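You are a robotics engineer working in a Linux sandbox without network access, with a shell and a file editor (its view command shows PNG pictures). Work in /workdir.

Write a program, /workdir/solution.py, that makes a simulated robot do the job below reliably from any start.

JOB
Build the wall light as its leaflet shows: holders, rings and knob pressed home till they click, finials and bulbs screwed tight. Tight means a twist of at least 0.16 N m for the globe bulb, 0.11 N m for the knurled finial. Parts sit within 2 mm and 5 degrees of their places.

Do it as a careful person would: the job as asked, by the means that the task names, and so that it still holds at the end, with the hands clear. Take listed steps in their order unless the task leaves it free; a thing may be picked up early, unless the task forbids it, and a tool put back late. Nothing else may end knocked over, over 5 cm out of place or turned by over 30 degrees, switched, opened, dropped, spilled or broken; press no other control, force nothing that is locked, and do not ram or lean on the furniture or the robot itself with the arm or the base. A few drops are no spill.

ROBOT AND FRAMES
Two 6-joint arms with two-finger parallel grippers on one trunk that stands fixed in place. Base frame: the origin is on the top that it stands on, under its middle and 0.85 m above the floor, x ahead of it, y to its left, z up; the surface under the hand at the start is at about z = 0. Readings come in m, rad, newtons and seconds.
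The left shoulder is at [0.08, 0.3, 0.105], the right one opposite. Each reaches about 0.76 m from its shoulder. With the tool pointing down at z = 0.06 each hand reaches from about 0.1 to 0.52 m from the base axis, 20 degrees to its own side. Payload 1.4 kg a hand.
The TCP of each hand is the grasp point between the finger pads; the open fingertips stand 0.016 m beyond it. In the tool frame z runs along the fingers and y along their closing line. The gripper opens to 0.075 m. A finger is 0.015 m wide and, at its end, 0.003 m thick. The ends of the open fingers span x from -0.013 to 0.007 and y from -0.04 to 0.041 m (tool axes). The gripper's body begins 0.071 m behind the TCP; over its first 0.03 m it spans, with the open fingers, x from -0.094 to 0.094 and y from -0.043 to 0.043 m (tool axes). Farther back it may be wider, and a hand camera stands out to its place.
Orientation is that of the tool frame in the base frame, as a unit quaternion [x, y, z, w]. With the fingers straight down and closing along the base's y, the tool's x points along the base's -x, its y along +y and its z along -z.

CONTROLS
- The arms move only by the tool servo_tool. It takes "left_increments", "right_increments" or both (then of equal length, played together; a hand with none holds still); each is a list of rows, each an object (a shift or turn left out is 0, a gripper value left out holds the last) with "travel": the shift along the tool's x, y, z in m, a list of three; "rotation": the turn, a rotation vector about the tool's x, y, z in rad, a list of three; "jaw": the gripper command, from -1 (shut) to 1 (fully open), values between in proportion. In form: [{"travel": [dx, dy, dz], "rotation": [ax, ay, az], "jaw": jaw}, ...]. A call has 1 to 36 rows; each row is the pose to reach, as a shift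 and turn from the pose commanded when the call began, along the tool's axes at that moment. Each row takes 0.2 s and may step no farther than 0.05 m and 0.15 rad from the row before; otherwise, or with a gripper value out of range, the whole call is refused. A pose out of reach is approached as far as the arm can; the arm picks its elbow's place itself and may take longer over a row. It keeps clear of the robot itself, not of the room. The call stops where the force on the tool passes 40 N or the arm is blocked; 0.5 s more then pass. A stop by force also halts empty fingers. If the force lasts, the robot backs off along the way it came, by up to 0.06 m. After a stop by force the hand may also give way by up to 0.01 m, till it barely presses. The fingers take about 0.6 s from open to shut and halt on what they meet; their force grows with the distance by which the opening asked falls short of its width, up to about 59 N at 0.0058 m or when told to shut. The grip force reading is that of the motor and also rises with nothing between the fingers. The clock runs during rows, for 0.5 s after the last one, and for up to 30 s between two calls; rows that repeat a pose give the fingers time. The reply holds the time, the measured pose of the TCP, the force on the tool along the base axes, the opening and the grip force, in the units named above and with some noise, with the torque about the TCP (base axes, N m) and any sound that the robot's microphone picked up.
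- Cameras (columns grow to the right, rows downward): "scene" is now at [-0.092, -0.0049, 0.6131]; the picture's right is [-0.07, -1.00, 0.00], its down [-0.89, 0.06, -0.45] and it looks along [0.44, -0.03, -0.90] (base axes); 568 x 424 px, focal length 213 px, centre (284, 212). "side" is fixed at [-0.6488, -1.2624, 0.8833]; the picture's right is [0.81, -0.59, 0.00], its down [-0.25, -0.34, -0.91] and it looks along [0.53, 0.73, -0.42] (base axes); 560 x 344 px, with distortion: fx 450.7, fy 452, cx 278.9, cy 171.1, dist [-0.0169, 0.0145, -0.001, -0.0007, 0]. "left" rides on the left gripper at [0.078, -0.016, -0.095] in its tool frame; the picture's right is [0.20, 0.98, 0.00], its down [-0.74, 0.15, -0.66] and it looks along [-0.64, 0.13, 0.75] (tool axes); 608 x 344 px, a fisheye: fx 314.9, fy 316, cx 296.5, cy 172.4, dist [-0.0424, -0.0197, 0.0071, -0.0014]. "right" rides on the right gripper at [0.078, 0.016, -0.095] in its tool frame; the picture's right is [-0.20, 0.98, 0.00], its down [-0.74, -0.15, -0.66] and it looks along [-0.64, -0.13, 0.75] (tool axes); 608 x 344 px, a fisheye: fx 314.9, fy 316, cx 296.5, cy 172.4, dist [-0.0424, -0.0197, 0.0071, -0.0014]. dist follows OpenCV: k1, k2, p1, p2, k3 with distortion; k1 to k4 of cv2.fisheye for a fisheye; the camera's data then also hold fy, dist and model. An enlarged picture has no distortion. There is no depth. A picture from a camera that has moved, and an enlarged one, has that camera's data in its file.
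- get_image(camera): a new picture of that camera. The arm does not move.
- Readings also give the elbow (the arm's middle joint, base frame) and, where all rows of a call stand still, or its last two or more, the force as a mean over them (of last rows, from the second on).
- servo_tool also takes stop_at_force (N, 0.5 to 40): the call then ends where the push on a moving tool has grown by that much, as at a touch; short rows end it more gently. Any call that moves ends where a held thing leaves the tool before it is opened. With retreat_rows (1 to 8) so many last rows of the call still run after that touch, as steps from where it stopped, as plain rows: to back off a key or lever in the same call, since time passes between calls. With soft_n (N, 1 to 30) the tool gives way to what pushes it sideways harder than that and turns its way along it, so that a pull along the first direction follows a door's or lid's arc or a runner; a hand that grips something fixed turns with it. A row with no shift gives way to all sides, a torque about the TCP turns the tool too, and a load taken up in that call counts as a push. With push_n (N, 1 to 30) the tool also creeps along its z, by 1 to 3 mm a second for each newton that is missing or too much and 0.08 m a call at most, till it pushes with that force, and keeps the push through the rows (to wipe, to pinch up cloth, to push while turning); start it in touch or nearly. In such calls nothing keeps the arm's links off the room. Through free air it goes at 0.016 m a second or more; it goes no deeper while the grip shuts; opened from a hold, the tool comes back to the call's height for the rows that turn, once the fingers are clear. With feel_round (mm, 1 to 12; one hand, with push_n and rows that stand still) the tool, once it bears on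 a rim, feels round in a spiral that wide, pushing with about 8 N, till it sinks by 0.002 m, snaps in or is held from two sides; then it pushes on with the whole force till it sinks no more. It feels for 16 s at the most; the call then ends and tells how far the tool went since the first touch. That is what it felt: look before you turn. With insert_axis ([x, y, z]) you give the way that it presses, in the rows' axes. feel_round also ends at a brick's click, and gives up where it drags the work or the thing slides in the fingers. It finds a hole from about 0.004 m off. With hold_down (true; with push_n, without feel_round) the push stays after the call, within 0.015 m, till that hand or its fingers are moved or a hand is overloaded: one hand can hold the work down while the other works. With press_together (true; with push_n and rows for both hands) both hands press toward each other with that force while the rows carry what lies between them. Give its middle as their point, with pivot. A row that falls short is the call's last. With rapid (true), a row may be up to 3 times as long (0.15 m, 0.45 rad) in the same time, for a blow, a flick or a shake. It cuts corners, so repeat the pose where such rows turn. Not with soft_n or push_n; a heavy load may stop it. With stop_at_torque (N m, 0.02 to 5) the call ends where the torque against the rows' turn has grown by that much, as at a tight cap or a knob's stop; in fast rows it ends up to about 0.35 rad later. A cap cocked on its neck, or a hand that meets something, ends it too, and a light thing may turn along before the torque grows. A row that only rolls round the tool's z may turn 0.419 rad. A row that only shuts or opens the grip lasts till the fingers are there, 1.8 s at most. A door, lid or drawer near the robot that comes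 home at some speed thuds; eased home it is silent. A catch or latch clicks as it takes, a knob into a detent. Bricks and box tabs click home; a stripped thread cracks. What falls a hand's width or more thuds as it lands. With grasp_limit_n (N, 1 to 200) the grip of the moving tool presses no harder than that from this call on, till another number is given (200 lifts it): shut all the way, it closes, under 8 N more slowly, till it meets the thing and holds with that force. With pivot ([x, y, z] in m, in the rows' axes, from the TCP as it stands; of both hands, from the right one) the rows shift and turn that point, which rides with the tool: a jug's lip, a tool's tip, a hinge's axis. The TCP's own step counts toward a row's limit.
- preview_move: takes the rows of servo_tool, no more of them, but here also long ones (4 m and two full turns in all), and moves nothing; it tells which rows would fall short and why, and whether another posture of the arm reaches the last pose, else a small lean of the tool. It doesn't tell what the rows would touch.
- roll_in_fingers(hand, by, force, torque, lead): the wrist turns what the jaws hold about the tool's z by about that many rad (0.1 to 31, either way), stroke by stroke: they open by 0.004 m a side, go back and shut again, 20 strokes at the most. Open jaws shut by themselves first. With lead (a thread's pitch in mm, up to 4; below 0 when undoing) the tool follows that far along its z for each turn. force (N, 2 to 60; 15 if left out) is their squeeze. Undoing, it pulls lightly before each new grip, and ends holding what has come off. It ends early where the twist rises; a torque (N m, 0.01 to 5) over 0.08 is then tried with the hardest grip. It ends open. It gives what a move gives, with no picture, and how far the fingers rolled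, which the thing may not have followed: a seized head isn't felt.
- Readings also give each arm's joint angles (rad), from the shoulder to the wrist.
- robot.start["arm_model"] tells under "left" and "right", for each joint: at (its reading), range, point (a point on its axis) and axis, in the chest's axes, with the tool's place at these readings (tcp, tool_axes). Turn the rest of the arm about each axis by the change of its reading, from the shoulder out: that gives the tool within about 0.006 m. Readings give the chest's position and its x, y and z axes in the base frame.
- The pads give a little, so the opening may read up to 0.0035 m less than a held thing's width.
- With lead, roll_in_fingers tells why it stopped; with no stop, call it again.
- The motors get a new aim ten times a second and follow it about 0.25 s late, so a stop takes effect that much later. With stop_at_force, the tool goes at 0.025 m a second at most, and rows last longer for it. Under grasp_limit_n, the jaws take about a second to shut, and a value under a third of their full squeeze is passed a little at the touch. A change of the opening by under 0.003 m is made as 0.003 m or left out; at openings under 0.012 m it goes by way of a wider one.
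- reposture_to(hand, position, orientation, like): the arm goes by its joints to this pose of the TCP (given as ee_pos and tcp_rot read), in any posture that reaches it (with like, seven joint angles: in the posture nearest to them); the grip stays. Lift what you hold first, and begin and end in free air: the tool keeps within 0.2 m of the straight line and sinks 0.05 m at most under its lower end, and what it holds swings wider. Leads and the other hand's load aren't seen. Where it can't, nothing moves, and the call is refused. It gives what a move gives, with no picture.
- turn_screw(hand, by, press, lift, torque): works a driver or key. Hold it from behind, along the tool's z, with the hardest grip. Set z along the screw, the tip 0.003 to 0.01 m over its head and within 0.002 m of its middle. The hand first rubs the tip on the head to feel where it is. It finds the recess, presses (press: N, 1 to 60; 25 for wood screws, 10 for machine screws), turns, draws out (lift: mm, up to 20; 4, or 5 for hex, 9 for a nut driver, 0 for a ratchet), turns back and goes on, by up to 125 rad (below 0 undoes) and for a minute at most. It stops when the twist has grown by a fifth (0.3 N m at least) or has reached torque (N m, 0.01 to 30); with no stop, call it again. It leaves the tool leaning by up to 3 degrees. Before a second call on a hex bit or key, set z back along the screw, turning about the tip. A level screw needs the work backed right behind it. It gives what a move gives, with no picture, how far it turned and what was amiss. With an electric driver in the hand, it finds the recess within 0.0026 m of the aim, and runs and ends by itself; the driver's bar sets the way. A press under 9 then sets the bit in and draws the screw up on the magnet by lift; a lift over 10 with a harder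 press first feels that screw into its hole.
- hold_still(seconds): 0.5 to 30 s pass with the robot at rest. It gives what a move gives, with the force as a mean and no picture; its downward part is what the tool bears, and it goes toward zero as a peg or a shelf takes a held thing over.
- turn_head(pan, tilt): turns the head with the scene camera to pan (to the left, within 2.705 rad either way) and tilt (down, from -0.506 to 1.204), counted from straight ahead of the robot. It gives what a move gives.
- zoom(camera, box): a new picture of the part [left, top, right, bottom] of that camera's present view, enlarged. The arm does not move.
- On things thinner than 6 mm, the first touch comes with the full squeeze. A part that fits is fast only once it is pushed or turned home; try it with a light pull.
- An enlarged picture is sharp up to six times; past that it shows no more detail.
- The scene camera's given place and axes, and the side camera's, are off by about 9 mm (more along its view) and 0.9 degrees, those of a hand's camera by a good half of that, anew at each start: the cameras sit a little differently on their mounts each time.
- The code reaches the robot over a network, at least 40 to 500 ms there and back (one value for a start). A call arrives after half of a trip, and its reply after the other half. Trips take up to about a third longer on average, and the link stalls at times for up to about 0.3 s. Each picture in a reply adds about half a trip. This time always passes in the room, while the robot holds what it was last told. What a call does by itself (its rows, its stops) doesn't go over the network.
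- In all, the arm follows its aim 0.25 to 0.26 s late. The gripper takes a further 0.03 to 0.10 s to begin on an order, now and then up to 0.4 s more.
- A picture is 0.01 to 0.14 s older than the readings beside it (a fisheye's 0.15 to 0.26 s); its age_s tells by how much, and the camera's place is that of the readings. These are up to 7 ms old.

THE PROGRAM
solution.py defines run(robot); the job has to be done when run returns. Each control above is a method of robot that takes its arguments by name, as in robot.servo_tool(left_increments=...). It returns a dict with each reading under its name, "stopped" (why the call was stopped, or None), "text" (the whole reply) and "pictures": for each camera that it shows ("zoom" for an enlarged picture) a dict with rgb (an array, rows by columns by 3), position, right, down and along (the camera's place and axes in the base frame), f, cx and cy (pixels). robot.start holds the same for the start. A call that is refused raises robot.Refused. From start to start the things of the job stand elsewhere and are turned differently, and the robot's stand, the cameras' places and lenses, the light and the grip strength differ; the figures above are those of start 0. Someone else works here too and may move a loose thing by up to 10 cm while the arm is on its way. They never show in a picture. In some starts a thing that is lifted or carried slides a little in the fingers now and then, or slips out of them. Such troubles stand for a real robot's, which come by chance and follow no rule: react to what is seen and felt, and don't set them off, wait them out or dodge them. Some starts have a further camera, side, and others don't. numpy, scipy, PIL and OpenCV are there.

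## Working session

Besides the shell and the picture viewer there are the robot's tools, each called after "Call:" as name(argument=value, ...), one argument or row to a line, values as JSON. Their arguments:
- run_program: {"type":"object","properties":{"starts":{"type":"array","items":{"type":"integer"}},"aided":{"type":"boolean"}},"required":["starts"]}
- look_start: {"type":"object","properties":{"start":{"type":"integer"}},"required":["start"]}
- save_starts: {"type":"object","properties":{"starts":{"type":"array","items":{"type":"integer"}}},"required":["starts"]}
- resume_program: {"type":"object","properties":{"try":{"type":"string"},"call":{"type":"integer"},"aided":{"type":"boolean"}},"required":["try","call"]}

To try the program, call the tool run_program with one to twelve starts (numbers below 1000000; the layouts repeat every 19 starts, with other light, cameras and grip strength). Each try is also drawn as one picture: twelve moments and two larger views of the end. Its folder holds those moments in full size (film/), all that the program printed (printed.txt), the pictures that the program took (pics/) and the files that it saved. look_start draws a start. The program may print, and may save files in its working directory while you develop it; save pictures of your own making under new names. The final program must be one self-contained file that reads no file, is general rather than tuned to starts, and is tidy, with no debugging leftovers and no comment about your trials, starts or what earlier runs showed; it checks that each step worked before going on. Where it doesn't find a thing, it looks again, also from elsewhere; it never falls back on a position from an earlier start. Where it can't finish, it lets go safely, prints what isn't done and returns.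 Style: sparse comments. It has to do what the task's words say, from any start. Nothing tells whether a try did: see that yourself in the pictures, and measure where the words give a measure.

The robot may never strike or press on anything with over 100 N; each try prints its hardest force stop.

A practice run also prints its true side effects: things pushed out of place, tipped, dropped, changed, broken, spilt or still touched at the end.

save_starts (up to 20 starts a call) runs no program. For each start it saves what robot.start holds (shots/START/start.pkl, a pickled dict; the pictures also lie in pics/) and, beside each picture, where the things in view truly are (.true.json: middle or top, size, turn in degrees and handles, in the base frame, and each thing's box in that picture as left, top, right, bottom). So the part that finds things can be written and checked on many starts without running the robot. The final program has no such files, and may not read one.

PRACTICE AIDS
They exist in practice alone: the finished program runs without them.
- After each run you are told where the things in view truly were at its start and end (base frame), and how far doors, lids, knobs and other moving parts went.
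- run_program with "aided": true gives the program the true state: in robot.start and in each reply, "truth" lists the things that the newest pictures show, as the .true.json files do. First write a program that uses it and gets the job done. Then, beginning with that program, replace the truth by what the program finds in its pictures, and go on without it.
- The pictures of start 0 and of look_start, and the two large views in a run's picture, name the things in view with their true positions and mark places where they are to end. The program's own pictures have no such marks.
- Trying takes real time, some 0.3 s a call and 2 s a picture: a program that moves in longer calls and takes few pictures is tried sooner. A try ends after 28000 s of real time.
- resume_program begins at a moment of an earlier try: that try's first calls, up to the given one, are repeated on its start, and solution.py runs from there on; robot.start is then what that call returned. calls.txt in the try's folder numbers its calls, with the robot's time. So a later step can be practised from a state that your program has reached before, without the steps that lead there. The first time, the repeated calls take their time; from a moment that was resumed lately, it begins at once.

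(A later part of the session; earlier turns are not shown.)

```bash
cd /workdir && cat src/d_arm.py src/e_space.py
```

```text
# -------------------------------------------------------------------- arms

class Trouble(Exception):
    pass


def fisheye_pixel(lens, d):
    r = math.hypot(d[0], d[1]) + 1e-9
    a = math.atan2(r, d[2])
    a *= 1 + sum(k * a ** (2 * i + 2) for i, k in enumerate(lens['dist']))
    return vec(lens['f'] * a * d[0] / r + lens['cx'], lens['fy'] * a * d[1] / r + lens['cy'])


class Arm:
    """Moves one arm in true coordinates; its reading errors are learnt with its own camera."""
    PLAY = vec(2.6, 0.7, 0.5, 0.7, 0.8, 1.2) * 1e-3
    DRAG = vec(4, 6, 7.5, 5.5, 5, 5) * 1e-3
    STIFF = vec(80, 80, 80, 10, 10, 10)
    # joint offsets, sag per N m, the mount's twist and the camera's twist
    USUAL = np.r_[np.zeros(6), 0, 6e-4, 1.5e-3, 4.5e-3, 0.011, 0, 0, 0, -0.004, 0, -0.014, 0, np.zeros(6)]
    DOUBT = np.r_[0.012, 0.012, 0.016, 0.05, 0.035, 0.04, 1e-6, 4e-4, 1.5e-3, 2e-3, 3e-3, 1e-6,
                  0.015, 0.011, 0.005, 0.007, 0.009, 0.01, 0.004, 0.004, 0.006, 0.006, 0.006, 0.004]

    def __init__(self, robot, name):
        self.robot, self.name = robot, name
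        self.chain = Chain(robot.start['arm_model'][name], vec(*robot.start['chest position']))
        self.lens = robot.start['pictures'][name]
        self.body = Space([rod(0 * EZ, vec(*robot.start['pictures']['scene']['position']), 0.03), drum(np.eye(4), 0.06, 0, 0.04),
                           *(s for k in (1, -1) for s in mount_solids(shift(*self.chain.base[:2] * (1, k)), 0.007))])
        self.q, self.slack, self.bias = None, np.zeros(6), np.zeros(6)
        self.held, self.hold, self.gap, self.clicked, self.refused = None, None, 0.075, False, []
        self.note(robot.start)
        self.command = self.chain.fk(self.q)
        self.plain_eye = inv(self.command) @ camera_pose(self.lens)
        self.forget()

    def forget(self):
        self.sights, self.cov, self.wood = [], np.diag(self.DOUBT ** 2), WOOD
        self.adopt(self.USUAL.copy())

    def adopt(self, x):
        self.x = x
        self.mount = pose(p=self.chain.base) @ twist(x[12:18]) @ pose(p=-self.chain.base)
        self.unmount, self.eye = inv(self.mount), twist(x[18:]) @ self.plain_eye
        self.foot = shift(*apply(self.mount, self.chain.base)[:2])

    def note(self, reply):
        get = lambda key: reply[f'{self.name}_{key}']
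        q = self.chain.ik(pose(Rotation.from_quat(get('tcp_rot')).as_matrix(), get('ee_pos')))
        self.moved_to(vec(*get('joint angles'))[self.chain.used] if q is None else q)
        self.reply, self.opening = reply, get('opening')
        self.force, self.torque = vec(*get('ft_force')), vec(*get('ft_torque'))

    def moved_to(self, q):
        if self.q is not None:
            self.slack = np.clip(self.slack + (q - self.q) / (self.PLAY + 0.001), -1, 1)
        self.q = q

    def bent(self, q, slack=0.0):
        return q + self.x[:6] + self.x[6:12] * self.chain.weight(q) - self.PLAY * slack

    def pose_at(self, q, slack=0.0):
        return self.mount @ self.chain.fk(self.bent(q, slack))

    @property
    def tool(self):
        return self.pose_at(self.q, self.slack)

    def solve(self, T, margin=0.03):
        """The joint readings at which the tool is truly at T, or None."""
        q = self.chain.ik(self.unmount @ T)
        if q is None or self.chain.margin(q - self.x[:6]) < margin - 0.02:
            return None
        q = q - self.x[:6]
        q = q - self.x[6:12] * self.chain.weight(q)
        return q if self.chain.margin(q) >= margin else None

    def sensitivity(self, q, slack=0.0):
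        """The camera's pose and its twist, about the origin, for each number of the model."""
        points, axes, T = self.chain.axes(self.bent(q, slack))
        joints = adjoint(self.mount) @ np.c_[np.cross(points, axes), axes].T
        T = self.mount @ T
        return T @ self.eye, np.c_[joints, joints * self.chain.weight(q),
                                   adjoint(self.mount @ pose(p=self.chain.base)), adjoint(T)]

    def learn(self, fit, T=None):
        """Refits the model with one more sight of a thing at T, or of the fingers."""
        floor = vec(4, 4, 4, 30, 20, 15) * 1e-4 if T is not None else vec(4, 2, 5, 20, 20, 20) * 1e-4
        weight = np.linalg.inv(4 * np.linalg.inv(fit.info + np.eye(6)) + np.diag(floor ** 2))
        self.sights.append((fit.view.q, fit.view.slack, fit.C, T, weight))
        for _ in range(3):
            H, b = np.diag(self.DOUBT ** -2.0), (self.USUAL - self.x) / self.DOUBT ** 2
            for q, slack, C, T, weight in self.sights:
                if T is None:
                    error, A = untwist(self.eye @ C), np.eye(6, 24, 18)
                else:
                    camera, A = self.sensitivity(q, slack)
                    error, A = untwist(inv(T) @ camera @ C), adjoint(inv(T)) @ A
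                H, b = H + A.T @ weight @ A, b - A.T @ weight @ error
            self.cov = np.linalg.inv(H)
            self.adopt(self.x + self.cov @ b)

    def look(self, point, radius):
        """An enlarged picture of the ball round point, with the fingers masked."""
        d = apply(inv(self.tool @ self.eye), point)
        centre = np.clip(fisheye_pixel(self.lens, d), (12, 4), (596, 340))
        half = min(max(self.lens['f'] * math.atan(radius / norm(d)), 50), 210)
        size = np.minimum((half, 0.6 * half), np.minimum(centre, vec(608, 344) - centre))
        box = [int(round(v)) for v in np.r_[centre - size, centre + size]]
        view = View(self.robot.zoom(camera=self.name, box=box)['pictures']['zoom'])
        q = self.chain.ik(view.told @ inv(self.plain_eye))
        if q is not None:
            self.moved_to(q)
        view.q, view.slack, view.wood = self.q, self.slack, self.wood
        view.T, A = self.sensitivity(self.q, self.slack)
        repeat = adjoint(self.tool) * vec(4, 4, 4, 15, 15, 15) * 1e-4
        view.cov = A @ self.cov @ A.T + repeat @ repeat.T
        for corners in finger_hulls(self.opening):
            view.block(apply(view.T @ inv(self.eye), corners))
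        return view

    @property
    def empty(self):
        return self.opening < self.held.kind.span(self.hold) - 0.007

    def load(self):
        """Points of what the fingers hold, in the tool's frame, as balls of no size."""
        if self.held:
            return np.c_[apply(self.hold, self.held.kind.rim), np.zeros(len(self.held.kind.rim))]

    def rows(self, poses, **jaw):
        moves = [untwist(inv(self.command) @ T).round(7).tolist() for T in poses]
        return {self.name + '_increments': [dict(travel=v[:3], rotation=v[3:], **jaw) for v in moves]}

    def allows(self, path):
        """Would the robot's own guard let the arm run through these joint waypoints?"""
        poses = self.spaced([q + self.bias for q in path], 0.04)
        try:
            return 'would meet' not in self.robot.preview_move(**self.rows(poses[::-1 - len(poses) // 36][::-1]))['text']
        except self.robot.Refused:
            return True

    def play(self, poses, gap=None, **options):
        """Plays commanded poses, given as the arm reads them; tells why it stopped, if it did."""
        if gap is not None:
            self.gap = min(max(gap, 0.0), 0.075)
        for first in range(0, len(poses), 36):
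            batch, jaw = poses[first:first + 36], {} if gap is None else {'jaw': self.gap / 0.0375 - 1}
            reply = self.robot.servo_tool(**self.rows(batch, **jaw), **options)
            self.command = batch[-1]
            self.note(reply)
            self.clicked |= any(sound in reply['text'].lower() for sound in ('snap', 'click'))
            stopped = reply['stopped'] or ('out of reach' if 'out of reach' in reply['text'] else None)
            if stopped:
                self.relax()
                return stopped
        return None

    def relax(self):
        """Commands the pose that the arm is in."""
        self.command = self.chain.fk(self.q + self.bias)
        try:
            self.note(self.robot.reposture_to(hand=self.name, position=self.command[:3, 3].tolist(), orientation=Rotation
                                              .from_matrix(self.command[:3, :3]).as_quat().tolist()))
        except self.robot.Refused:
            pass

    def spaced(self, path, pace, turn=0.14):
        """Rows along joint waypoints, easing in and out."""
        path = [self.chain.ik(self.command)] + list(path)
        fine = np.array([path[0]] + [a + (b - a) * s for a, b in zip(path, path[1:])
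                                     for s in np.linspace(0, 1, 2 + int(abs(b - a).max() / 0.02))[1:]])
        poses = [self.chain.fk(q) for q in fine]
        steps = [max(norm(B[:3, 3] - A[:3, 3]) / pace, norm(rot_of(A, B)) / turn) for A, B in zip(poses, poses[1:])]
        done = np.r_[0, np.cumsum(steps)] + 1e-9 * np.arange(len(poses))
        widths = [0.5] + [1] * math.ceil(done[-1] - 1.4) + [0.6, 0.3] if done[-1] > 1.4 else [1] * math.ceil(done[-1])
        marks = np.cumsum(widths) / sum(widths) * done[-1]
        return [self.chain.fk([np.interp(m, done, column) for column in fine.T]) for m in marks]

    def follow(self, path, rest=1, **options):
        """Runs through joint waypoints, leading the last one by the joints' drag."""
        last = path[-1] - ([self.q] + path)[-2]
        way = np.where(abs(last) > 0.03, np.sign(last), 0)
        self.slack = np.where(way, way, self.slack)
        rows = self.spaced(path[:-1] + [path[-1] + self.bias + self.DRAG * way], 0.04)
        stopped = self.play(rows + rows[-1:] * rest, **options)
        return stopped or self.arrived(path[-1], way, 0.7)

    def arrived(self, goal, way, gain):
        """Learns the sag from a move through free air, unless something has held the arm back."""
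        if abs(goal - self.q).max() > 0.06:
            self.relax()
            return 'held back'
        self.bias = (self.bias + gain * abs(way) * (goal - self.q)).clip(-0.04, 0.04)
        return None

    def glide(self, *poses, pace=0.012, turn=0.14, forces=(), free=True, rest=1, **options):
        """Moves in straight lines through true poses, leading each joint by its drag; at each it may press with a force."""
        start, at, path, way = self.tool, self.q, [], np.zeros(6)
        for goal, force in itertools.zip_longest(poses, forces):
            count = 1 + int(max(norm(goal[:3, 3] - start[:3, 3]) / 0.008, norm(rot_of(start, goal)) / 0.06))
            for k in range(count):
                want = self.solve(blend(start, goal, (k + 1) / count), 0.0)
                if want is None:
                    return 'out of reach'
                want = want + self.PLAY * self.slack
                want = want + self.PLAY * (np.clip(self.slack + (want - self.q) / 0.001, -1, 1) - self.slack)
                way = np.where(abs(want - at) > 0.0008, np.sign(want - at), 0)
                path.append(want + self.bias + self.DRAG * way)
                at = np.where(way, want, at)
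            if force is not None:
                path.append(path[-1] + self.pressing(want, force))
            start = goal
        rows = self.spaced(path, pace, turn)
        stopped = self.play(rows + rows[-1:] * rest, **options)
        return stopped or (self.arrived(want, way, 0.6) if free else None)

    def pressing(self, q, force):
        """How far beyond q the joints are to be commanded to press with this force."""
        return force @ self.chain.jacobian(q)[:3] / self.STIFF

    def settle(self, T, tolerance, point=0 * EZ, tries=4):
        """Brings a point of the tool to within tolerance, sideways, of where it is at T."""
        for _ in range(tries):
            off = apply(self.tool, point) - apply(T, point)
            if norm(off[:2]) < tolerance and abs(off[2]) < 0.0015 and norm(rot_of(self.tool, T)) < 0.008:
                break
            self.glide(T, rest=0)

    def grip(self, squeeze):
        self.play([self.command] * 2, 0.0, grasp_limit_n=squeeze)

    def open(self, gap):
        if abs(gap - self.gap) > 0.002:
            self.play([self.command], gap)


# --------------------------------------------------------------- clearance

def solid(T, half, round_xy=0.0, round_all=0.0, weight=1.0, wall=2.0):
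    """A rounded box or tube; the gap to it counts weight times, so that floors may be neared."""
    return np.r_[T[:3, :3].ravel(), T[:3, 3], half, round_xy, round_all, weight, wall / 2]


def slab(T, low, high, weight=1.0):
    return solid(T @ pose(p=(vec(*low) + high) / 2), (vec(*high) - low) / 2, weight=weight)


def drum(T, r, low, high, weight=1.0, wall=2.0):
    return solid(T @ shift(z=(low + high) / 2), (0, 0, (high - low) / 2), r, 0, weight, wall)


def rod(a, b, r):
    return solid(along_axis(b - a + 1e-9, (a + b) / 2), (0, 0, norm(b - a) / 2), 0, r)


def finger_points():
    points = []
    for z in (15.5, 12, 8, 3, -4, -13, -22, -33, -46, -60):
        back = np.interp(z, (-60, -45, 15.5), (-94, -62, -10))
        thick = np.interp(z, (-60, -41, -13, 13), (27, 19.5, 7.8, 3.2))
        for x in np.linspace(back, 6.5, 4 + int((6.5 - back) / 20)):
            points += [(x, y, z, np.interp(z, (-60, -13, 8), (8, 2.5, 0))) for y in (0, thick)]
    return mm(*points)


FINGER = finger_points()
HAND = mm(*[(x, y, -86, 15) for x in (-80, -56, -32, -8) for y in (-29, 0, 29)],
          *[(-44, 0, z, 36) for z in (-122, -150, -178)], *[(x, 0, -122 + 0.1 * x, 15) for x in (5, 25, 45, 65)],
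          (88, -14, -112, 19), (88, 14, -112, 19))


class Space:
    """Solids to keep clear of."""
    FAR = 0.04

    def __init__(self, solids):
        s = np.array(solids, np.float32)
        self.turn, self.centre, self.half = s[:, :9].reshape(-1, 3, 3), s[:, 9:12], s[:, 12:15]
        self.round_xy, self.round_all, self.weight, self.wall = s[:, 15:].T
        size = self.half + self.round_all[:, None] + np.outer(self.round_xy, (1, 1, 0))
        size = (abs(self.turn) @ size[..., None])[..., 0] + self.FAR
        self.low, self.high = self.centre - size, self.centre + size

    def gap(self, balls):
        """The least gap to any of these balls (x, y, z, radius), up to FAR."""
        p, r = balls[:, :3].astype(np.float32), balls[:, 3:].astype(np.float32)
        near = np.flatnonzero(((p + r).max(0) > self.low).all(1) & ((p - r).min(0) < self.high).all(1))
        if not len(near):
            return self.FAR
        d = abs((p - self.centre[near, None]) @ self.turn[near]) - self.half[near, None]
        x, y, z = d[..., 0], d[..., 1], d[..., 2]
        flat = np.hypot(np.maximum(x, 0), np.maximum(y, 0)) + np.minimum(np.maximum(x, y), 0) - self.round_xy[near, None]
        flat = abs(flat + self.wall[near, None]) - self.wall[near, None]
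        d = np.hypot(np.maximum(flat, 0), np.maximum(z, 0)) + np.minimum(np.maximum(flat, z), 0) - r.T
        return min(self.FAR, float(((d.min(1) - self.round_all[near]) * self.weight[near]).min()))

    def hand_gap(self, arm, q, opening, load=None, T=None):
        """The gap round the arm at q, where its tool is at T, with load's balls (in the tool's frame) in its fingers."""
        frames = _, elbow, wrist, centre, told = arm.chain.frames(q)
        T = arm.pose_at(q) if T is None else T
        motor = centre + 0.062 * cross(unit(centre - wrist), heading(math.pi / 2 - arm.chain.side * q[0]))
        fore = apply(T @ inv(told), [motor, centre, *wrist + np.outer((0, 0.25, 0.5), elbow - wrist)])
        balls = hand_balls(T, opening, load)
        return min(guard_gap(arm, frames, opening), self.gap(balls[len(HAND):]),
                   self.gap(np.concatenate([balls[:len(HAND)], np.column_stack([fore, (0.04,) * 5])])))


def hand_balls(T, opening, load=None):
    tips = FINGER + (0, opening / 2, 0, 0)
    balls = np.concatenate([HAND, tips, tips * (1, -1, 1, 1)] + ([] if load is None else [load]))
    balls[:, :3] = apply(T, balls[:, :3])
    return balls


def mount_solids(foot, more=0.0, weight=1.0):
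    return [drum(foot, 0.044 + more, 0, 0.14 + more, weight)] + [
        slab(foot, mm(-28, -y, 0) - (more, 2 * more, 0), mm(28, y, z) + more * vec(1, 2, 1), weight)
        for y, z in ((110, 12), (94, 34), (78, 56), (62, 78))]


def guard_gap(arm, frames, opening):
    """Roughly the room left till the robot's own guard, which goes by the readings, stops the hand."""
    shoulder, elbow, _, _, T = frames
    x, y, _ = T[:3, 3] - 0.07 * T[:3, 2]
    if math.hypot(x - arm.chain.base[0], abs(y) - abs(arm.chain.base[1])) > 0.26 and math.hypot(x, y) > 0.22:
        return Space.FAR
    balls, upper = hand_balls(T, opening), elbow - shoulder
    d = balls[:, :3] - shoulder
    d -= np.outer(np.clip(d @ upper / (upper @ upper), 0, 1), upper)
    gap = min((np.linalg.norm(d, axis=1) - balls[:, 3]).min() - 0.03, arm.body.gap(balls))
    return Space.FAR if gap > 0.035 else 0.6 * (gap + 0.012)


def arm_solids(arm):
    shoulder, elbow, wrist, centre, T = arm.chain.frames(arm.q + arm.x[:6])
    p, T = apply(arm.mount, [shoulder, elbow, wrist, centre]), arm.mount @ T
    return [rod(a, b, 0.045) for a, b in zip(p, p[1:])] + [
        slab(T, mm(-94, -62, -170), mm(8, 62, -45)), slab(T, mm(-62, -58, -45), mm(8, 58, 16)),
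        slab(T, mm(0, -35, -135), mm(107, 35, -93))]


def tucked(waist):
    return vec(waist, -0.1, 1.55, 1.3, math.pi / 2, 0)


def route(arm, space, goal, opening, load=None, margin=0.02):
    """Joint waypoints from where the arm is to goal, or None."""
    start, levers = arm.q, vec(0.4, 0.45, 0.35, 0.24, 0.2, 0.12)
    length = lambda a, b: norm((a - b) * levers)
    ends = [(q, min(margin, space.hand_gap(arm, q, opening, load)) - 0.001) for q in (start, goal)]
    known = {}

    def clear(a, b):
        key = a.tobytes(), b.tobytes()
        if key not in known:
            steps = np.linspace(0, 1, 2 + int(length(a, b) / 0.008))
            known[key] = all(
                space.hand_gap(arm, q, opening, load) >= min(margin, *(g + 0.2 * length(q, e) for e, g in ends))
                for q in (a + s * (b - a) for s in np.r_[steps[::7], steps]))
        return known[key]

    def exits(q):
        T = arm.pose_at(q)
        lifts = [arm.solve(S, -0.3) for h in (0.03, 0.07) for S in (shift(z=h) @ T, T @ shift(z=-h))]
        lifts = [np.clip(v, arm.chain.low + 0.03, arm.chain.high - 0.03) for v in lifts if v is not None]
        raised = [q - vec(0, a, b, 0, 0, 0) for a, b in ((0.12, 0), (0.28, 0), (0, 0.2), (0.15, 0.3))]
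        return [q] + [v for v in lifts + raised + [tucked(q[0])] if arm.chain.margin(v) > 0.02]

    rng = np.random.default_rng(0)
    outs, ins = exits(start), exits(goal)
    middles = [tucked((start[0] + goal[0]) / 2) + rng.normal(size=6) * (0.3, 0.3, 0.3, 0.3, 0.4, 0.7) for _ in range(8)]
    paths = [[start, a, b, goal] for a in outs for b in ins]
    detours = [[start, a, m, b, goal] for m in middles if arm.chain.margin(m) > 0.05 for a in outs for b in ins]
    for group in (paths, detours):
        for path in sorted(group, key=lambda p: sum(length(a, b) + 0.01 * (a is not b) for a, b in zip(p, p[1:]))):
            if all(a is b or clear(a, b) for a, b in zip(path, path[1:])):
                return [b for a, b in zip(path, path[1:]) if a is not b]
    return None
```

```bash
cd /workdir && cat src/h_handler.py
```

```text
# ---------------------------------------------------------------- handling

TIP, HOVER, SET_RISE, MOST_LEAN, DETOUR, SHAVES = 0.016, 0.035, 0.025, 54, 1.0, (0.001, -0.002, -0.005)
Stance = collections.namedtuple('Stance', 'cost tool gap')
Plan = collections.namedtuple('Plan', 'cost arm thing clasp pick target put')


def cheapest(options):
    return min(filter(None, options), key=lambda option: option.cost, default=None)


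@functools.cache
def clasps(kind, most_lean):
    """The tool's poses in the frame of a part that it holds, with their costs. For a mere move, lean hardly counts and
    a long part may be taken by its ends; to fit a bulb, the camera should see its cap."""
    move = most_lean > MOST_LEAN
    worth = lambda lean: 0.1 * abs(lean * RAD) if move else abs(lean * RAD) + (kind is BULB) * (2 if lean < 0 else 0.4 * (lean < 10))
    options = [(worth(lean) + 0.15 * k + abs(skew), kind.grip, lean, skew, depth)
               for lean in range(-174, 181, 6) if abs(lean) <= most_lean for k, depth in enumerate(kind.depths)
               for skew in ((0, -0.6, 0.6) if move and kind is BULB else (0,))]
    if move and kind in (HOLDER, FINIAL):
        options += [(0.8, kind.height / 2, 90, skew * RAD, kind.depths[1]) for skew in (-90, 90)]
    return [(cost, tool_pose(EZ * grip, 0, lean * RAD) @ spin(skew) @ shift(x=0.002, z=depth - TIP))
            for cost, grip, lean, skew, depth in sorted(options)]


def ways_round(kind, T):
    """The part's pose turned about its axis in each way that it may be taken, with a cost."""
    if kind is PLATE:
        return [(T, 0), (T @ spin(math.pi), 0)]
    if T[2, 2] > 0.9 or T[2, 2] < -0.9:
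        return [(T @ spin(k * math.pi / 12), 0) for k in range(24)]
    y = unit(cross(EZ, T[:3, 2]))
    T = pose(np.c_[cross(y, T[:3, 2]), y, T[:3, 2]], T[:3, 3])
    return [(T @ spin(half + a), abs(a)) for half in (0, math.pi) for a in (0, -0.25, 0.25, -0.5, 0.5)]


def nearest_like(kind, T, target):
    """The target, turned about its axis to be as like T as it can."""
    x = inv(target)[:3, :3] @ between(T[:3, 2], target[:3, 2]) @ T[:3, 0]
    turn = math.atan2(x[1], x[0])
    return target @ spin(round(turn / math.pi) * math.pi if kind is PLATE else turn)


def deepest(arm, q, kind, T):
    """The posture that is commanded to bring a part to T: beyond q where it is pressed home there."""
    return q + arm.pressing(q, -28 * EZ) if kind in (HOLDER, RING, KNOB) and T[2, 3] > SLAB_TOP else q


class Handler(Surveyor):
    """Picks parts up and sets them down."""

    def __init__(self, robot):
        super().__init__(robot)
        self.least, self.stances = SHAVES[0], {}
        self.start_afresh()

    def start_afresh(self):
        self.lost, self.search = None, None
        for arm in self.arms:
            arm.refused = []

    def stance(self, arm, space, kind, T, G, rise):
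        """The handiest pose of the tool for a part at T, held at G, that is free for a straight rise."""
        key = arm, T.tobytes(), G.tobytes(), rise, self.least
        if key not in self.stances:
            self.stances[key] = self.best_stance(arm, space, kind, T, G, rise, self.least)
        return self.stances[key]

    @staticmethod
    def best_stance(arm, space, kind, T, G, rise, least):
        options, best, width = [], Stance(math.inf, None, None), kind.span(inv(G))
        tight = lambda gap: (max(0, 0.009 - gap) / 0.008) ** 2 if gap > least else math.inf
        for turned, cost in ways_round(kind, T):
            tool = turned @ G
            q = arm.solve(tool, 0.05) if tool[2, 2] < -0.35 else None
            top = None if q is None else arm.solve(shift(z=rise) @ tool, 0.04)
            if top is not None and all(abs(top - refused).max() > 0.15 for refused in arm.refused):
                cramped = max(0, 0.15 - min(arm.chain.margin(q), arm.chain.margin(top)))
                options.append((cost + 1.5 * (1 + tool[2, 2]) + 3 * cramped + 0.1 * abs(q[5]), tool, q, top))
        for cost, tool, q, top in sorted(options, key=lambda o: o[0]):
            if cost >= best.cost - 0.02:
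                break
            sight = np.linspace(apply(tool, arm.eye[:3, 3]), tool[:3, 3], 12)[:-2] + 0.5 * rise * EZ
            cost += 0.5 * (space.gap(np.c_[sight, np.full(10, 0.006)]) < 0)
            room = guard_gap(arm, arm.chain.frames(deepest(arm, q, kind, T)), width)
            for extra, play in ((0, 0.016), (0.1, 0.01), (0.25, 0.006), (0.5, 0.0045)):
                opening, gap = min(0.075, width + play), room
                for s in (0, 0.15, 0.35, 0.65, 1):
                    if cost + extra + tight(gap) < best.cost - 0.02:
                        gap = min(gap, space.hand_gap(arm, q + s * (top - q), opening, T=shift(z=s * rise) @ tool))
                if cost + extra + tight(gap) < best.cost - 0.02:
                    best = Stance(cost + extra + tight(gap), tool, opening)
                if gap < least - 0.04:
                    break
        return best if best.gap else None

    def plan(self, arm, thing, targets, rise, most_lean, start=None):
        """The handiest way for this arm to take a thing, from where it is or from start, straight to a (cost, pose) target."""
        kind, space, best = thing.kind, self.bench.space(arm, [thing], others=False), None
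        doubt = 0.3 * thing.strikes + 2 * max(0, 0.7 - thing.score)
        for cost, G in clasps(kind, most_lean):
            for more, target in targets:
                more += doubt + cost
                pick = (best is None or more < best.cost) and self.stance(arm, space, kind, thing.T if start is None else start, G, HOVER)
                put = pick and (best is None or more + pick.cost < best.cost) and self.stance(arm, space, kind, target, G, rise)
                best = cheapest([best, put and Plan(more + pick.cost + put.cost, arm, thing, G, pick, target, put)])
        return best

    def rests(self, thing, arms, lying):
        """Poses on clear ground, handy for these arms, in which a thing may stand, or lie with its top toward the last arm."""
        bench, kind, spots = self.bench, thing.kind, []
        space = Space(bench.furniture() + [s for t in bench.things if t is not thing for s in t.solids()])
        for xy in (vec(x, y) for x in np.arange(0.1, bench.back, 0.02) for y in np.arange(*bench.ends, 0.02)):
            reach = [norm(xy - arm.foot[:2, 3]) for arm in arms]
            floors = {bench.floor(xy + d) for d in itertools.product((-0.035, 0.035), repeat=2)}
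            if min(reach) > 0.19 and max(reach) < 0.48 and norm(xy) > 0.17 and len(floors) == 1:
                gap = space.gap(np.array([[*xy, bench.floor(xy) + 0.025, 0.02]]))
                cost = 3 * max(abs(r - 0.3) for r in reach) + 15 * (Space.FAR - gap) + 0.3 * norm(xy - thing.centre[:2])
                if gap > kind.radius - 0.008:
                    spots.append((cost + 0.2 * (lying and not bench.floor(xy)), xy))
        used = []
        for _, xy in sorted(spots, key=lambda s: s[0]):
            if len(used) < 4 and all(norm(xy - other) > 0.05 for other in used):
                used.append(xy)
                bearing = math.atan2(*(arms[-1].foot[:2, 3] - xy)[::-1])
                bearings = bearing + (vec(0, -1.2, 1.2, -1.9, 1.9) if kind is BULB else vec(0, -1, 1))
                postures = [(t * RAD, a) for t in kind.lies[:1] or [88] * int(thing.T[2, 2] < -0.5) for a in bearings] if lying else [(0, 0)]
                for T in (kind.resting(xy, bench.floor(xy), *posture) for posture in postures):
                    rim = apply(T, kind.rim)
                    level = kind is not PLATE or all(bench.floor(p + (p - xy) / 4) == bench.floor(xy) for p in rim[:, :2])
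                    if level and (lying or kind is not BULB) and space.gap(np.c_[rim, np.zeros(len(rim))]) > 0.006:
                        yield T

    def detour(self, thing, ideal, direct, lying):
        """The handiest way to set a thing down where direct(thing, pose) has a plan for it, or where it can be stood up."""
        def onward(rest):
            if thing.kind is BULB or not lying:
                return direct(thing, rest)
            xy = thing.kind.centre(rest)[:2]
            return self.plan(ideal.arm, thing, [(DETOUR + ideal.cost, thing.kind.resting(xy, self.bench.floor(xy)))], SET_RISE, 90, rest)

        plans = []
        for arm in self.arms:
            space = self.bench.space(arm, [thing], others=False)
            if any(self.stance(arm, space, thing.kind, thing.T, G, HOVER) for _, G in clasps(thing.kind, 180)):
                ways = [(onward(rest), rest) for rest in self.rests(thing, (arm, ideal.arm), lying)]
                targets = [(DETOUR + way.cost + 0.02 * k, rest) for k, (way, rest) in enumerate(ways) if way]
                plans.append(self.plan(arm, thing, targets, SET_RISE, 180))
        return cheapest(plans)

    def handiest(self, thing, target, rise):
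        """The plan that suits target best, wherever the thing is now; a closer shave where there is no other."""
        self.stances = {}
        for self.least in SHAVES:
            plan = cheapest(self.plan(arm, thing, [(0, target)], rise, MOST_LEAN, target) for arm in self.arms)
            if plan:
                return plan
        raise Trouble(f'no hand reaches the place of the {thing.kind.name}')

    def choose(self, things, target, rise, spare_lean):
        """The next move with one of these things: straight to target where that is handy, else to a rest on the way."""
        ideal = self.handiest(things[0], target, rise)
        for k, self.least in enumerate(SHAVES[SHAVES.index(self.least):]):
            lean = min(MOST_LEAN, abs(math.asin(ideal.clasp[0, 2])) / RAD + spare_lean + 12 * k + 1)
            direct = lambda thing, start=None: cheapest(self.plan(arm, thing, [(0, target)], rise, lean, start) for arm in self.arms)
            plan = cheapest(map(direct, things))
            for lying, bearable in ((False, 1.5), (True, 3.5)):
                if plan is None or plan.cost > ideal.cost + bearable:
                    plan = cheapest([plan, *(self.detour(thing, ideal, direct, lying) for thing in things)])
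            if plan:
                return plan
        return None

    def inspect(self, arm, thing):
        """Looks at a thing from close by."""
        kind = thing.kind
        distance, radius = (0.3, 0.16) if kind is PLATE else (0.17, kind.height / 2 + 0.03)
        axis = thing.T[:3, 2] if kind is HOLDER and not thing.upright else None
        if self.stand_over(arm, thing.centre, distance, axis):
            return self.refind(arm, thing, self.view_from_hand(arm, thing.centre, radius), thorough=True)
        thing.sure = True
        return True

    def refind(self, arm, thing, view, thorough=False):
        """Corrects a thing's pose from a close view; True where it is about as it was thought to be."""
        kind, before, bench = thing.kind, copy.copy(thing), self.bench
        among = [(bench.assembly(), bench.board)] if thing.askew else None
        view = view.without(*among[0]) if among else view
        fits = [rest_fit(view, kind, thing.T, 0.005 if among else 0.003, 5000 if among else 1500, among)]
        doubtful = thorough or not fits[0] or fits[0].score < (0.8 if kind is KNOB else 0.6)
        if doubtful and kind is not PLATE and (among or bench.open_ground(thing.centre[:2], 0.1)):
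            others = [(t.kind, t.T) for t in bench.things if t is not thing and (t.kind.tint == kind.tint if t.fitted else t.likely)]
            near = lambda xy: np.linalg.norm(xy - before.centre[:2], axis=-1) < 0.025
            fits += spot(view, kind, bench.floor, near, others, 2, among)
        fit = max(filter(None, fits), key=lambda f: f.score + 0.03 * (f is fits[0]), default=None)
        log('refind', kind.name, [f and round(f.score, 2) for f in fits], fit and (kind.centre(fit.T) - before.centre) * 1e3, fit and fit.T[:3, 2], fit and fit.sure)
        if fit and thing.score > 0.8 and norm(kind.centre(fit.T) - thing.centre) < 0.004:
            fit.score = max(fit.score, 0.85 * fit.quality)
        if not fit or fit.score < (0.62 if bench.outskirts(thing.centre[:2]) else 0.5):
            self.lose(thing)
            return False
        thing.seen(fit)
        return norm(thing.centre - before.centre) < 0.008 and angle_of(thing.T[:3, 2], before.T[:3, 2]) < 0.25

    def lose(self, thing, fell=False):
        """Forgets a thing; the next search begins where it was, unless it was only a doubtful find."""
        self.bench.things.remove(thing)
        fell = fell or self.bench.on_board(thing.centre[:2])
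        if fell or thing.score > 0.8:
            thing.askew = thing.askew or fell
            self.lost, self.search = thing, None

    def recheck(self, arm, thing):
        kind = thing.kind
        size = 0.11 if kind is PLATE else max(kind.radius, kind.height / 2) + 0.02
        return self.refind(arm, thing, self.view_from_hand(arm, thing.centre, size))

    def take(self, plan, recheck):
        """Shuts the fingers on the planned thing; False where it has to be planned anew."""
        arm, thing, kind = plan.arm, plan.thing, plan.thing.kind
        self.make_room(arm)
        if (thing.askew or not thing.upright) and (thing.sharpness < 3500 or not thing.sure) and not self.inspect(arm, thing):
            return False
        taken, planned = plan.pick.tool @ inv(plan.clasp), arm.solve(shift(z=HOVER) @ plan.pick.tool)
        above = arm.solve(shift(z=HOVER) @ nearest_like(kind, taken, thing.T) @ plan.clasp, 0.01)
        wide = min(0.075, plan.pick.gap + 0.02 * (guard_gap(arm, arm.chain.frames(planned), 0.075) > 0.015))
        if above is None or not self.travel(arm, above, gap=wide, rest=2, then=[arm.solve(plan.pick.tool)]):
            arm.refused.append(planned)
            return False
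        if not recheck(arm, thing):
            if thing not in self.bench.things:
                arm.refused.append(planned)
            return False
        tool = nearest_like(kind, taken, thing.T) @ plan.clasp
        reach = min(HOVER, kind.height - kind.grip + kind.depths[0] + 0.004 if thing.upright else kind.radius + 0.012)
        stopped = arm.glide(shift(z=reach) @ tool, gap=plan.pick.gap)
        arm.settle(shift(z=reach) @ tool, 0.001)
        stopped = stopped or arm.glide(shift(z=0.004) @ tool, pace=0.008) or arm.glide(tool, rest=0)
        log('at part', stopped, (arm.tool[:3, 3] - tool[:3, 3]) * 1e3, arm.force)
        if not stopped and arm.tool[2, 3] - tool[2, 3] < 0.005:
            arm.settle(tool, 0.001, tries=2)
        if not stopped and norm(arm.tool[:3, 3] - tool[:3, 3]) < 0.0035:
            hold = inv(arm.tool) @ nearest_like(kind, taken, thing.T)
            arm.grip(kind.squeeze)
            log('gripped', arm.opening, arm.reply[arm.name + '_grip_force'], (arm.tool[:3, 3] - tool[:3, 3]) * 1e3)
            if -0.005 < arm.opening - kind.span(hold) < 0.002:
                arm.held, arm.hold = thing, centred(kind, hold)
                return True
            arm.open(plan.pick.gap)
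        else:
            arm.refused.append(planned)
        arm.glide(shift(z=HOVER) @ tool)
        thing.sharpness, thing.strikes = 1, thing.strikes + 1
        return False

    def pick(self, plan):
        if self.take(plan, self.recheck):
            plan.arm.glide(shift(z=0.012) @ plan.arm.tool, shift(z=HOVER) @ plan.arm.tool)
        return self.holding(plan.arm)

    def holding(self, arm):
        """Is the part still in the fingers? One that has slipped out is forgotten."""
        if arm.held and arm.empty:
            log('LOST', arm.held.kind.name, arm.opening, arm.tool[:3, 3] * 1e3)
            arm.held.T = arm.tool @ arm.hold
            self.lose(arm.held, fell=True)
            arm.held = None
        return arm.held is not None

    def sight_held(self, arm):
        """Measures how the part sits in the fingers."""
        kind = arm.held.kind
        size = 0.1 if kind is PLATE else max(kind.radius, kind.height / 2) + 0.012
        view = arm.look(apply(arm.tool, apply(arm.hold, EZ * kind.height / 2) + 0.02 * EX * (kind is PLATE)), size)
        view.cov = np.zeros((6, 6))
        about = adjoint(inv(arm.hold) @ pose(p=apply(arm.hold, EZ * kind.grip)))
        T, shape, fits = view.T @ inv(arm.eye) @ arm.hold, kind.shape if kind is SHADE else kind.outside, []
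        tilt = 0.001 if axis_hidden(view, kind, T) else 0.03 if kind.height > 0.03 else 0.008
        for doubt, tilt in ((1, tilt), (4, 0.1 if tilt > 0.001 else tilt)):
            skew = tilt if kind is BULB else 0.008
            spread = about * vec(0.0012 * doubt, 0.0005, 0.001 * doubt, skew, tilt, skew)
            fits += filter(None, [find(view, shape, T, spread, tries=1500 * doubt)])
        log('held', kind.name, *('%.2f %s' % (f.quality, np.linalg.solve(about, untwist(inv(arm.hold) @ arm.eye @ f.C)) * 1e3) for f in fits))
        fit = max(fits, key=lambda f: f.quality - (0.1 if f.quality > 0.7 else 0.2) * fits.index(f), default=None)
        if fit and fit.quality > 0.42:
            arm.hold = arm.eye @ fit.C
            return True
        return False

    def carry(self, arm, target, rise):
        """Brings the held part over target and measures it there, or higher up where it is hidden; gives the stance, or None."""
        raised = False
        for _ in range(5):
            hold = arm.hold
            stance = self.best_stance(arm, self.bench.space(arm, [arm.held]), arm.held.kind, target, inv(hold), rise, self.least - 0.004)
            if stance is None:
                break
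            above, inward = arm.solve(shift(z=rise) @ stance.tool), 0.004 * unit(arm.foot[:2, 3] - target[:2, 3])
            below = [arm.solve(shift(*aside) @ stance.tool, -0.1) for aside in (0 * inward, inward)]
            arrived = self.travel(arm, above, rest=2, then=[deepest(arm, q, arm.held.kind, target) for q in below if q is not None])
            if not self.holding(arm):
                break
            if not arrived:
                arm.refused.append(above)
            elif not self.sight_held(arm) and not raised:
                raised, aloft = True, arm.solve(shift(z=0.06) @ arm.tool)
                if aloft is not None and self.travel(arm, aloft, rest=2):
                    self.sight_held(arm)
            elif norm(arm.hold[:3, 3] - hold[:3, 3]) < 0.003:
                return stance
        return None

    def tool_for(self, arm, target):
        """The tool's pose, the nearest to its present one, that puts the held part at target."""
        return nearest_like(arm.held.kind, arm.tool @ arm.hold, target) @ inv(arm.hold)

    def release(self, arm, rise):
        """Opens the fingers as far as they have room, and lifts them off."""
        thing, tool, space = arm.held, arm.tool, self.bench.space(arm, [arm.held])
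        gap = max((thing.kind.span(arm.hold) + play for play in (0.012, 0.008, 0.0045)),
                  key=lambda gap: min(0.003, space.hand_gap(arm, arm.q, gap)) + 0.05 * gap)
        thing.T, arm.held = tool @ arm.hold, None
        arm.open(gap)
        log('release', gap, arm.opening)
        if arm.glide(shift(z=0.01) @ tool, shift(z=rise) @ tool):
            arm.glide(tool @ shift(z=-rise))

    def set_down(self, arm, targets):
        """Sets the held part down in the first of these poses that the arm can reach."""
        thing = arm.held
        for target in targets:
            if self.carry(arm, target, SET_RISE):
                tool = self.tool_for(arm, target)
                arm.glide(shift(z=0.005) @ tool)
                arm.settle(shift(z=0.005) @ tool, 0.002, tries=2)
                stopped = arm.glide(shift(z=-0.002) @ tool, pace=0.004, free=False)
                log('set down', (arm.tool[:3, 3] - tool[:3, 3]) * 1e3, arm.force)
                if stopped or arm.tool[2, 3] - tool[2, 3] > 0.007:
                    arm.glide(shift(z=SET_RISE) @ tool)
                elif self.holding(arm):
                    self.release(arm, SET_RISE)
                    thing.T = shift(*(thing.centre - thing.kind.centre(target))[:2]) @ target
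                    thing.askew, thing.sharpness = False, 1000
            if not self.holding(arm):
                return
        raise Trouble(f'there is no place to put the {thing.kind.name} down')

    def resorts(self, arm):
        """All poses in which the held part might be set down; the one that it came from is the plate's first choice."""
        thing = arm.held
        return itertools.chain([thing.T] * (thing.kind is PLATE), self.rests(thing, [arm], False), self.rests(thing, [arm], True), [thing.T])

    def locate(self, kind, near):
        """The parts of a kind to choose from, fallen ones before all others; looks for one that is missing."""
        bench, lost = self.bench, self.lost
        if kind in bench.missing():
            self.search = self.search or self.searches(kind, lost.centre if lost else near, lost if lost and lost.askew else None)
            any(kind not in bench.missing() for _ in self.search)
        things = sorted((t for t in bench.loose(kind) if t.likely), key=lambda t: t.strikes - t.score)
        if not things:
            raise Trouble(f'no {kind.name} is to be found')
        return [t for t in things if t.askew] or things

    def advance(self, things, target, rise, spare_lean):
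        """Makes one move with one of these things; gives the arm that then holds it ready for target, or None."""
        plan = self.choose(things, target, rise, spare_lean)
        if plan is None:
            log('no plan', things[0].kind.name, [t.centre * 1e3 for t in things])
            self.make_room(min(self.arms, key=lambda arm: norm(arm.foot[:3, 3] - things[0].centre)))
            things[0].strikes += 2
            self.inspect(self.busy, things[0])
            return None
        log('plan', plan.thing.kind.name, plan.arm.name, 'direct' * (plan.target is target), 'cost %.2f' % plan.cost, plan.thing.centre * 1e3, 'lean %.0f' % (math.atan2(plan.clasp[0, 2], -plan.clasp[2, 2]) / RAD), '%.2f %.3f %.2f %.3f' % (plan.pick.cost, plan.pick.gap, plan.put.cost, plan.put.gap), plan.thing.kind.centre(plan.target) * 1e3, self.least)
        if self.pick(plan) and plan.target is not target:
            self.set_down(plan.arm, itertools.chain([plan.target], self.resorts(plan.arm)))
        return plan.arm if plan.arm.held else None


def centred(kind, hold):
    """How a part at hold, in the tool's frame, sits once the fingers have shut on it."""
    R, endwise = hold[:3, :3], kind.span(hold) != kind.width
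    grip, across = (kind.height / 2, R[:, 2]) if endwise else (kind.grip, R[:, 1])
    if endwise or kind is PLATE:
        R = between(across, EY * np.sign(across[1])) @ R
    elif kind is not BULB:
        R = between(R[:, 2], unit(R[:, 2] * (1, 0, 1))) @ R
    return pose(R, apply(hold, EZ * grip) * (1, 0, 1)) @ shift(z=-grip)
```

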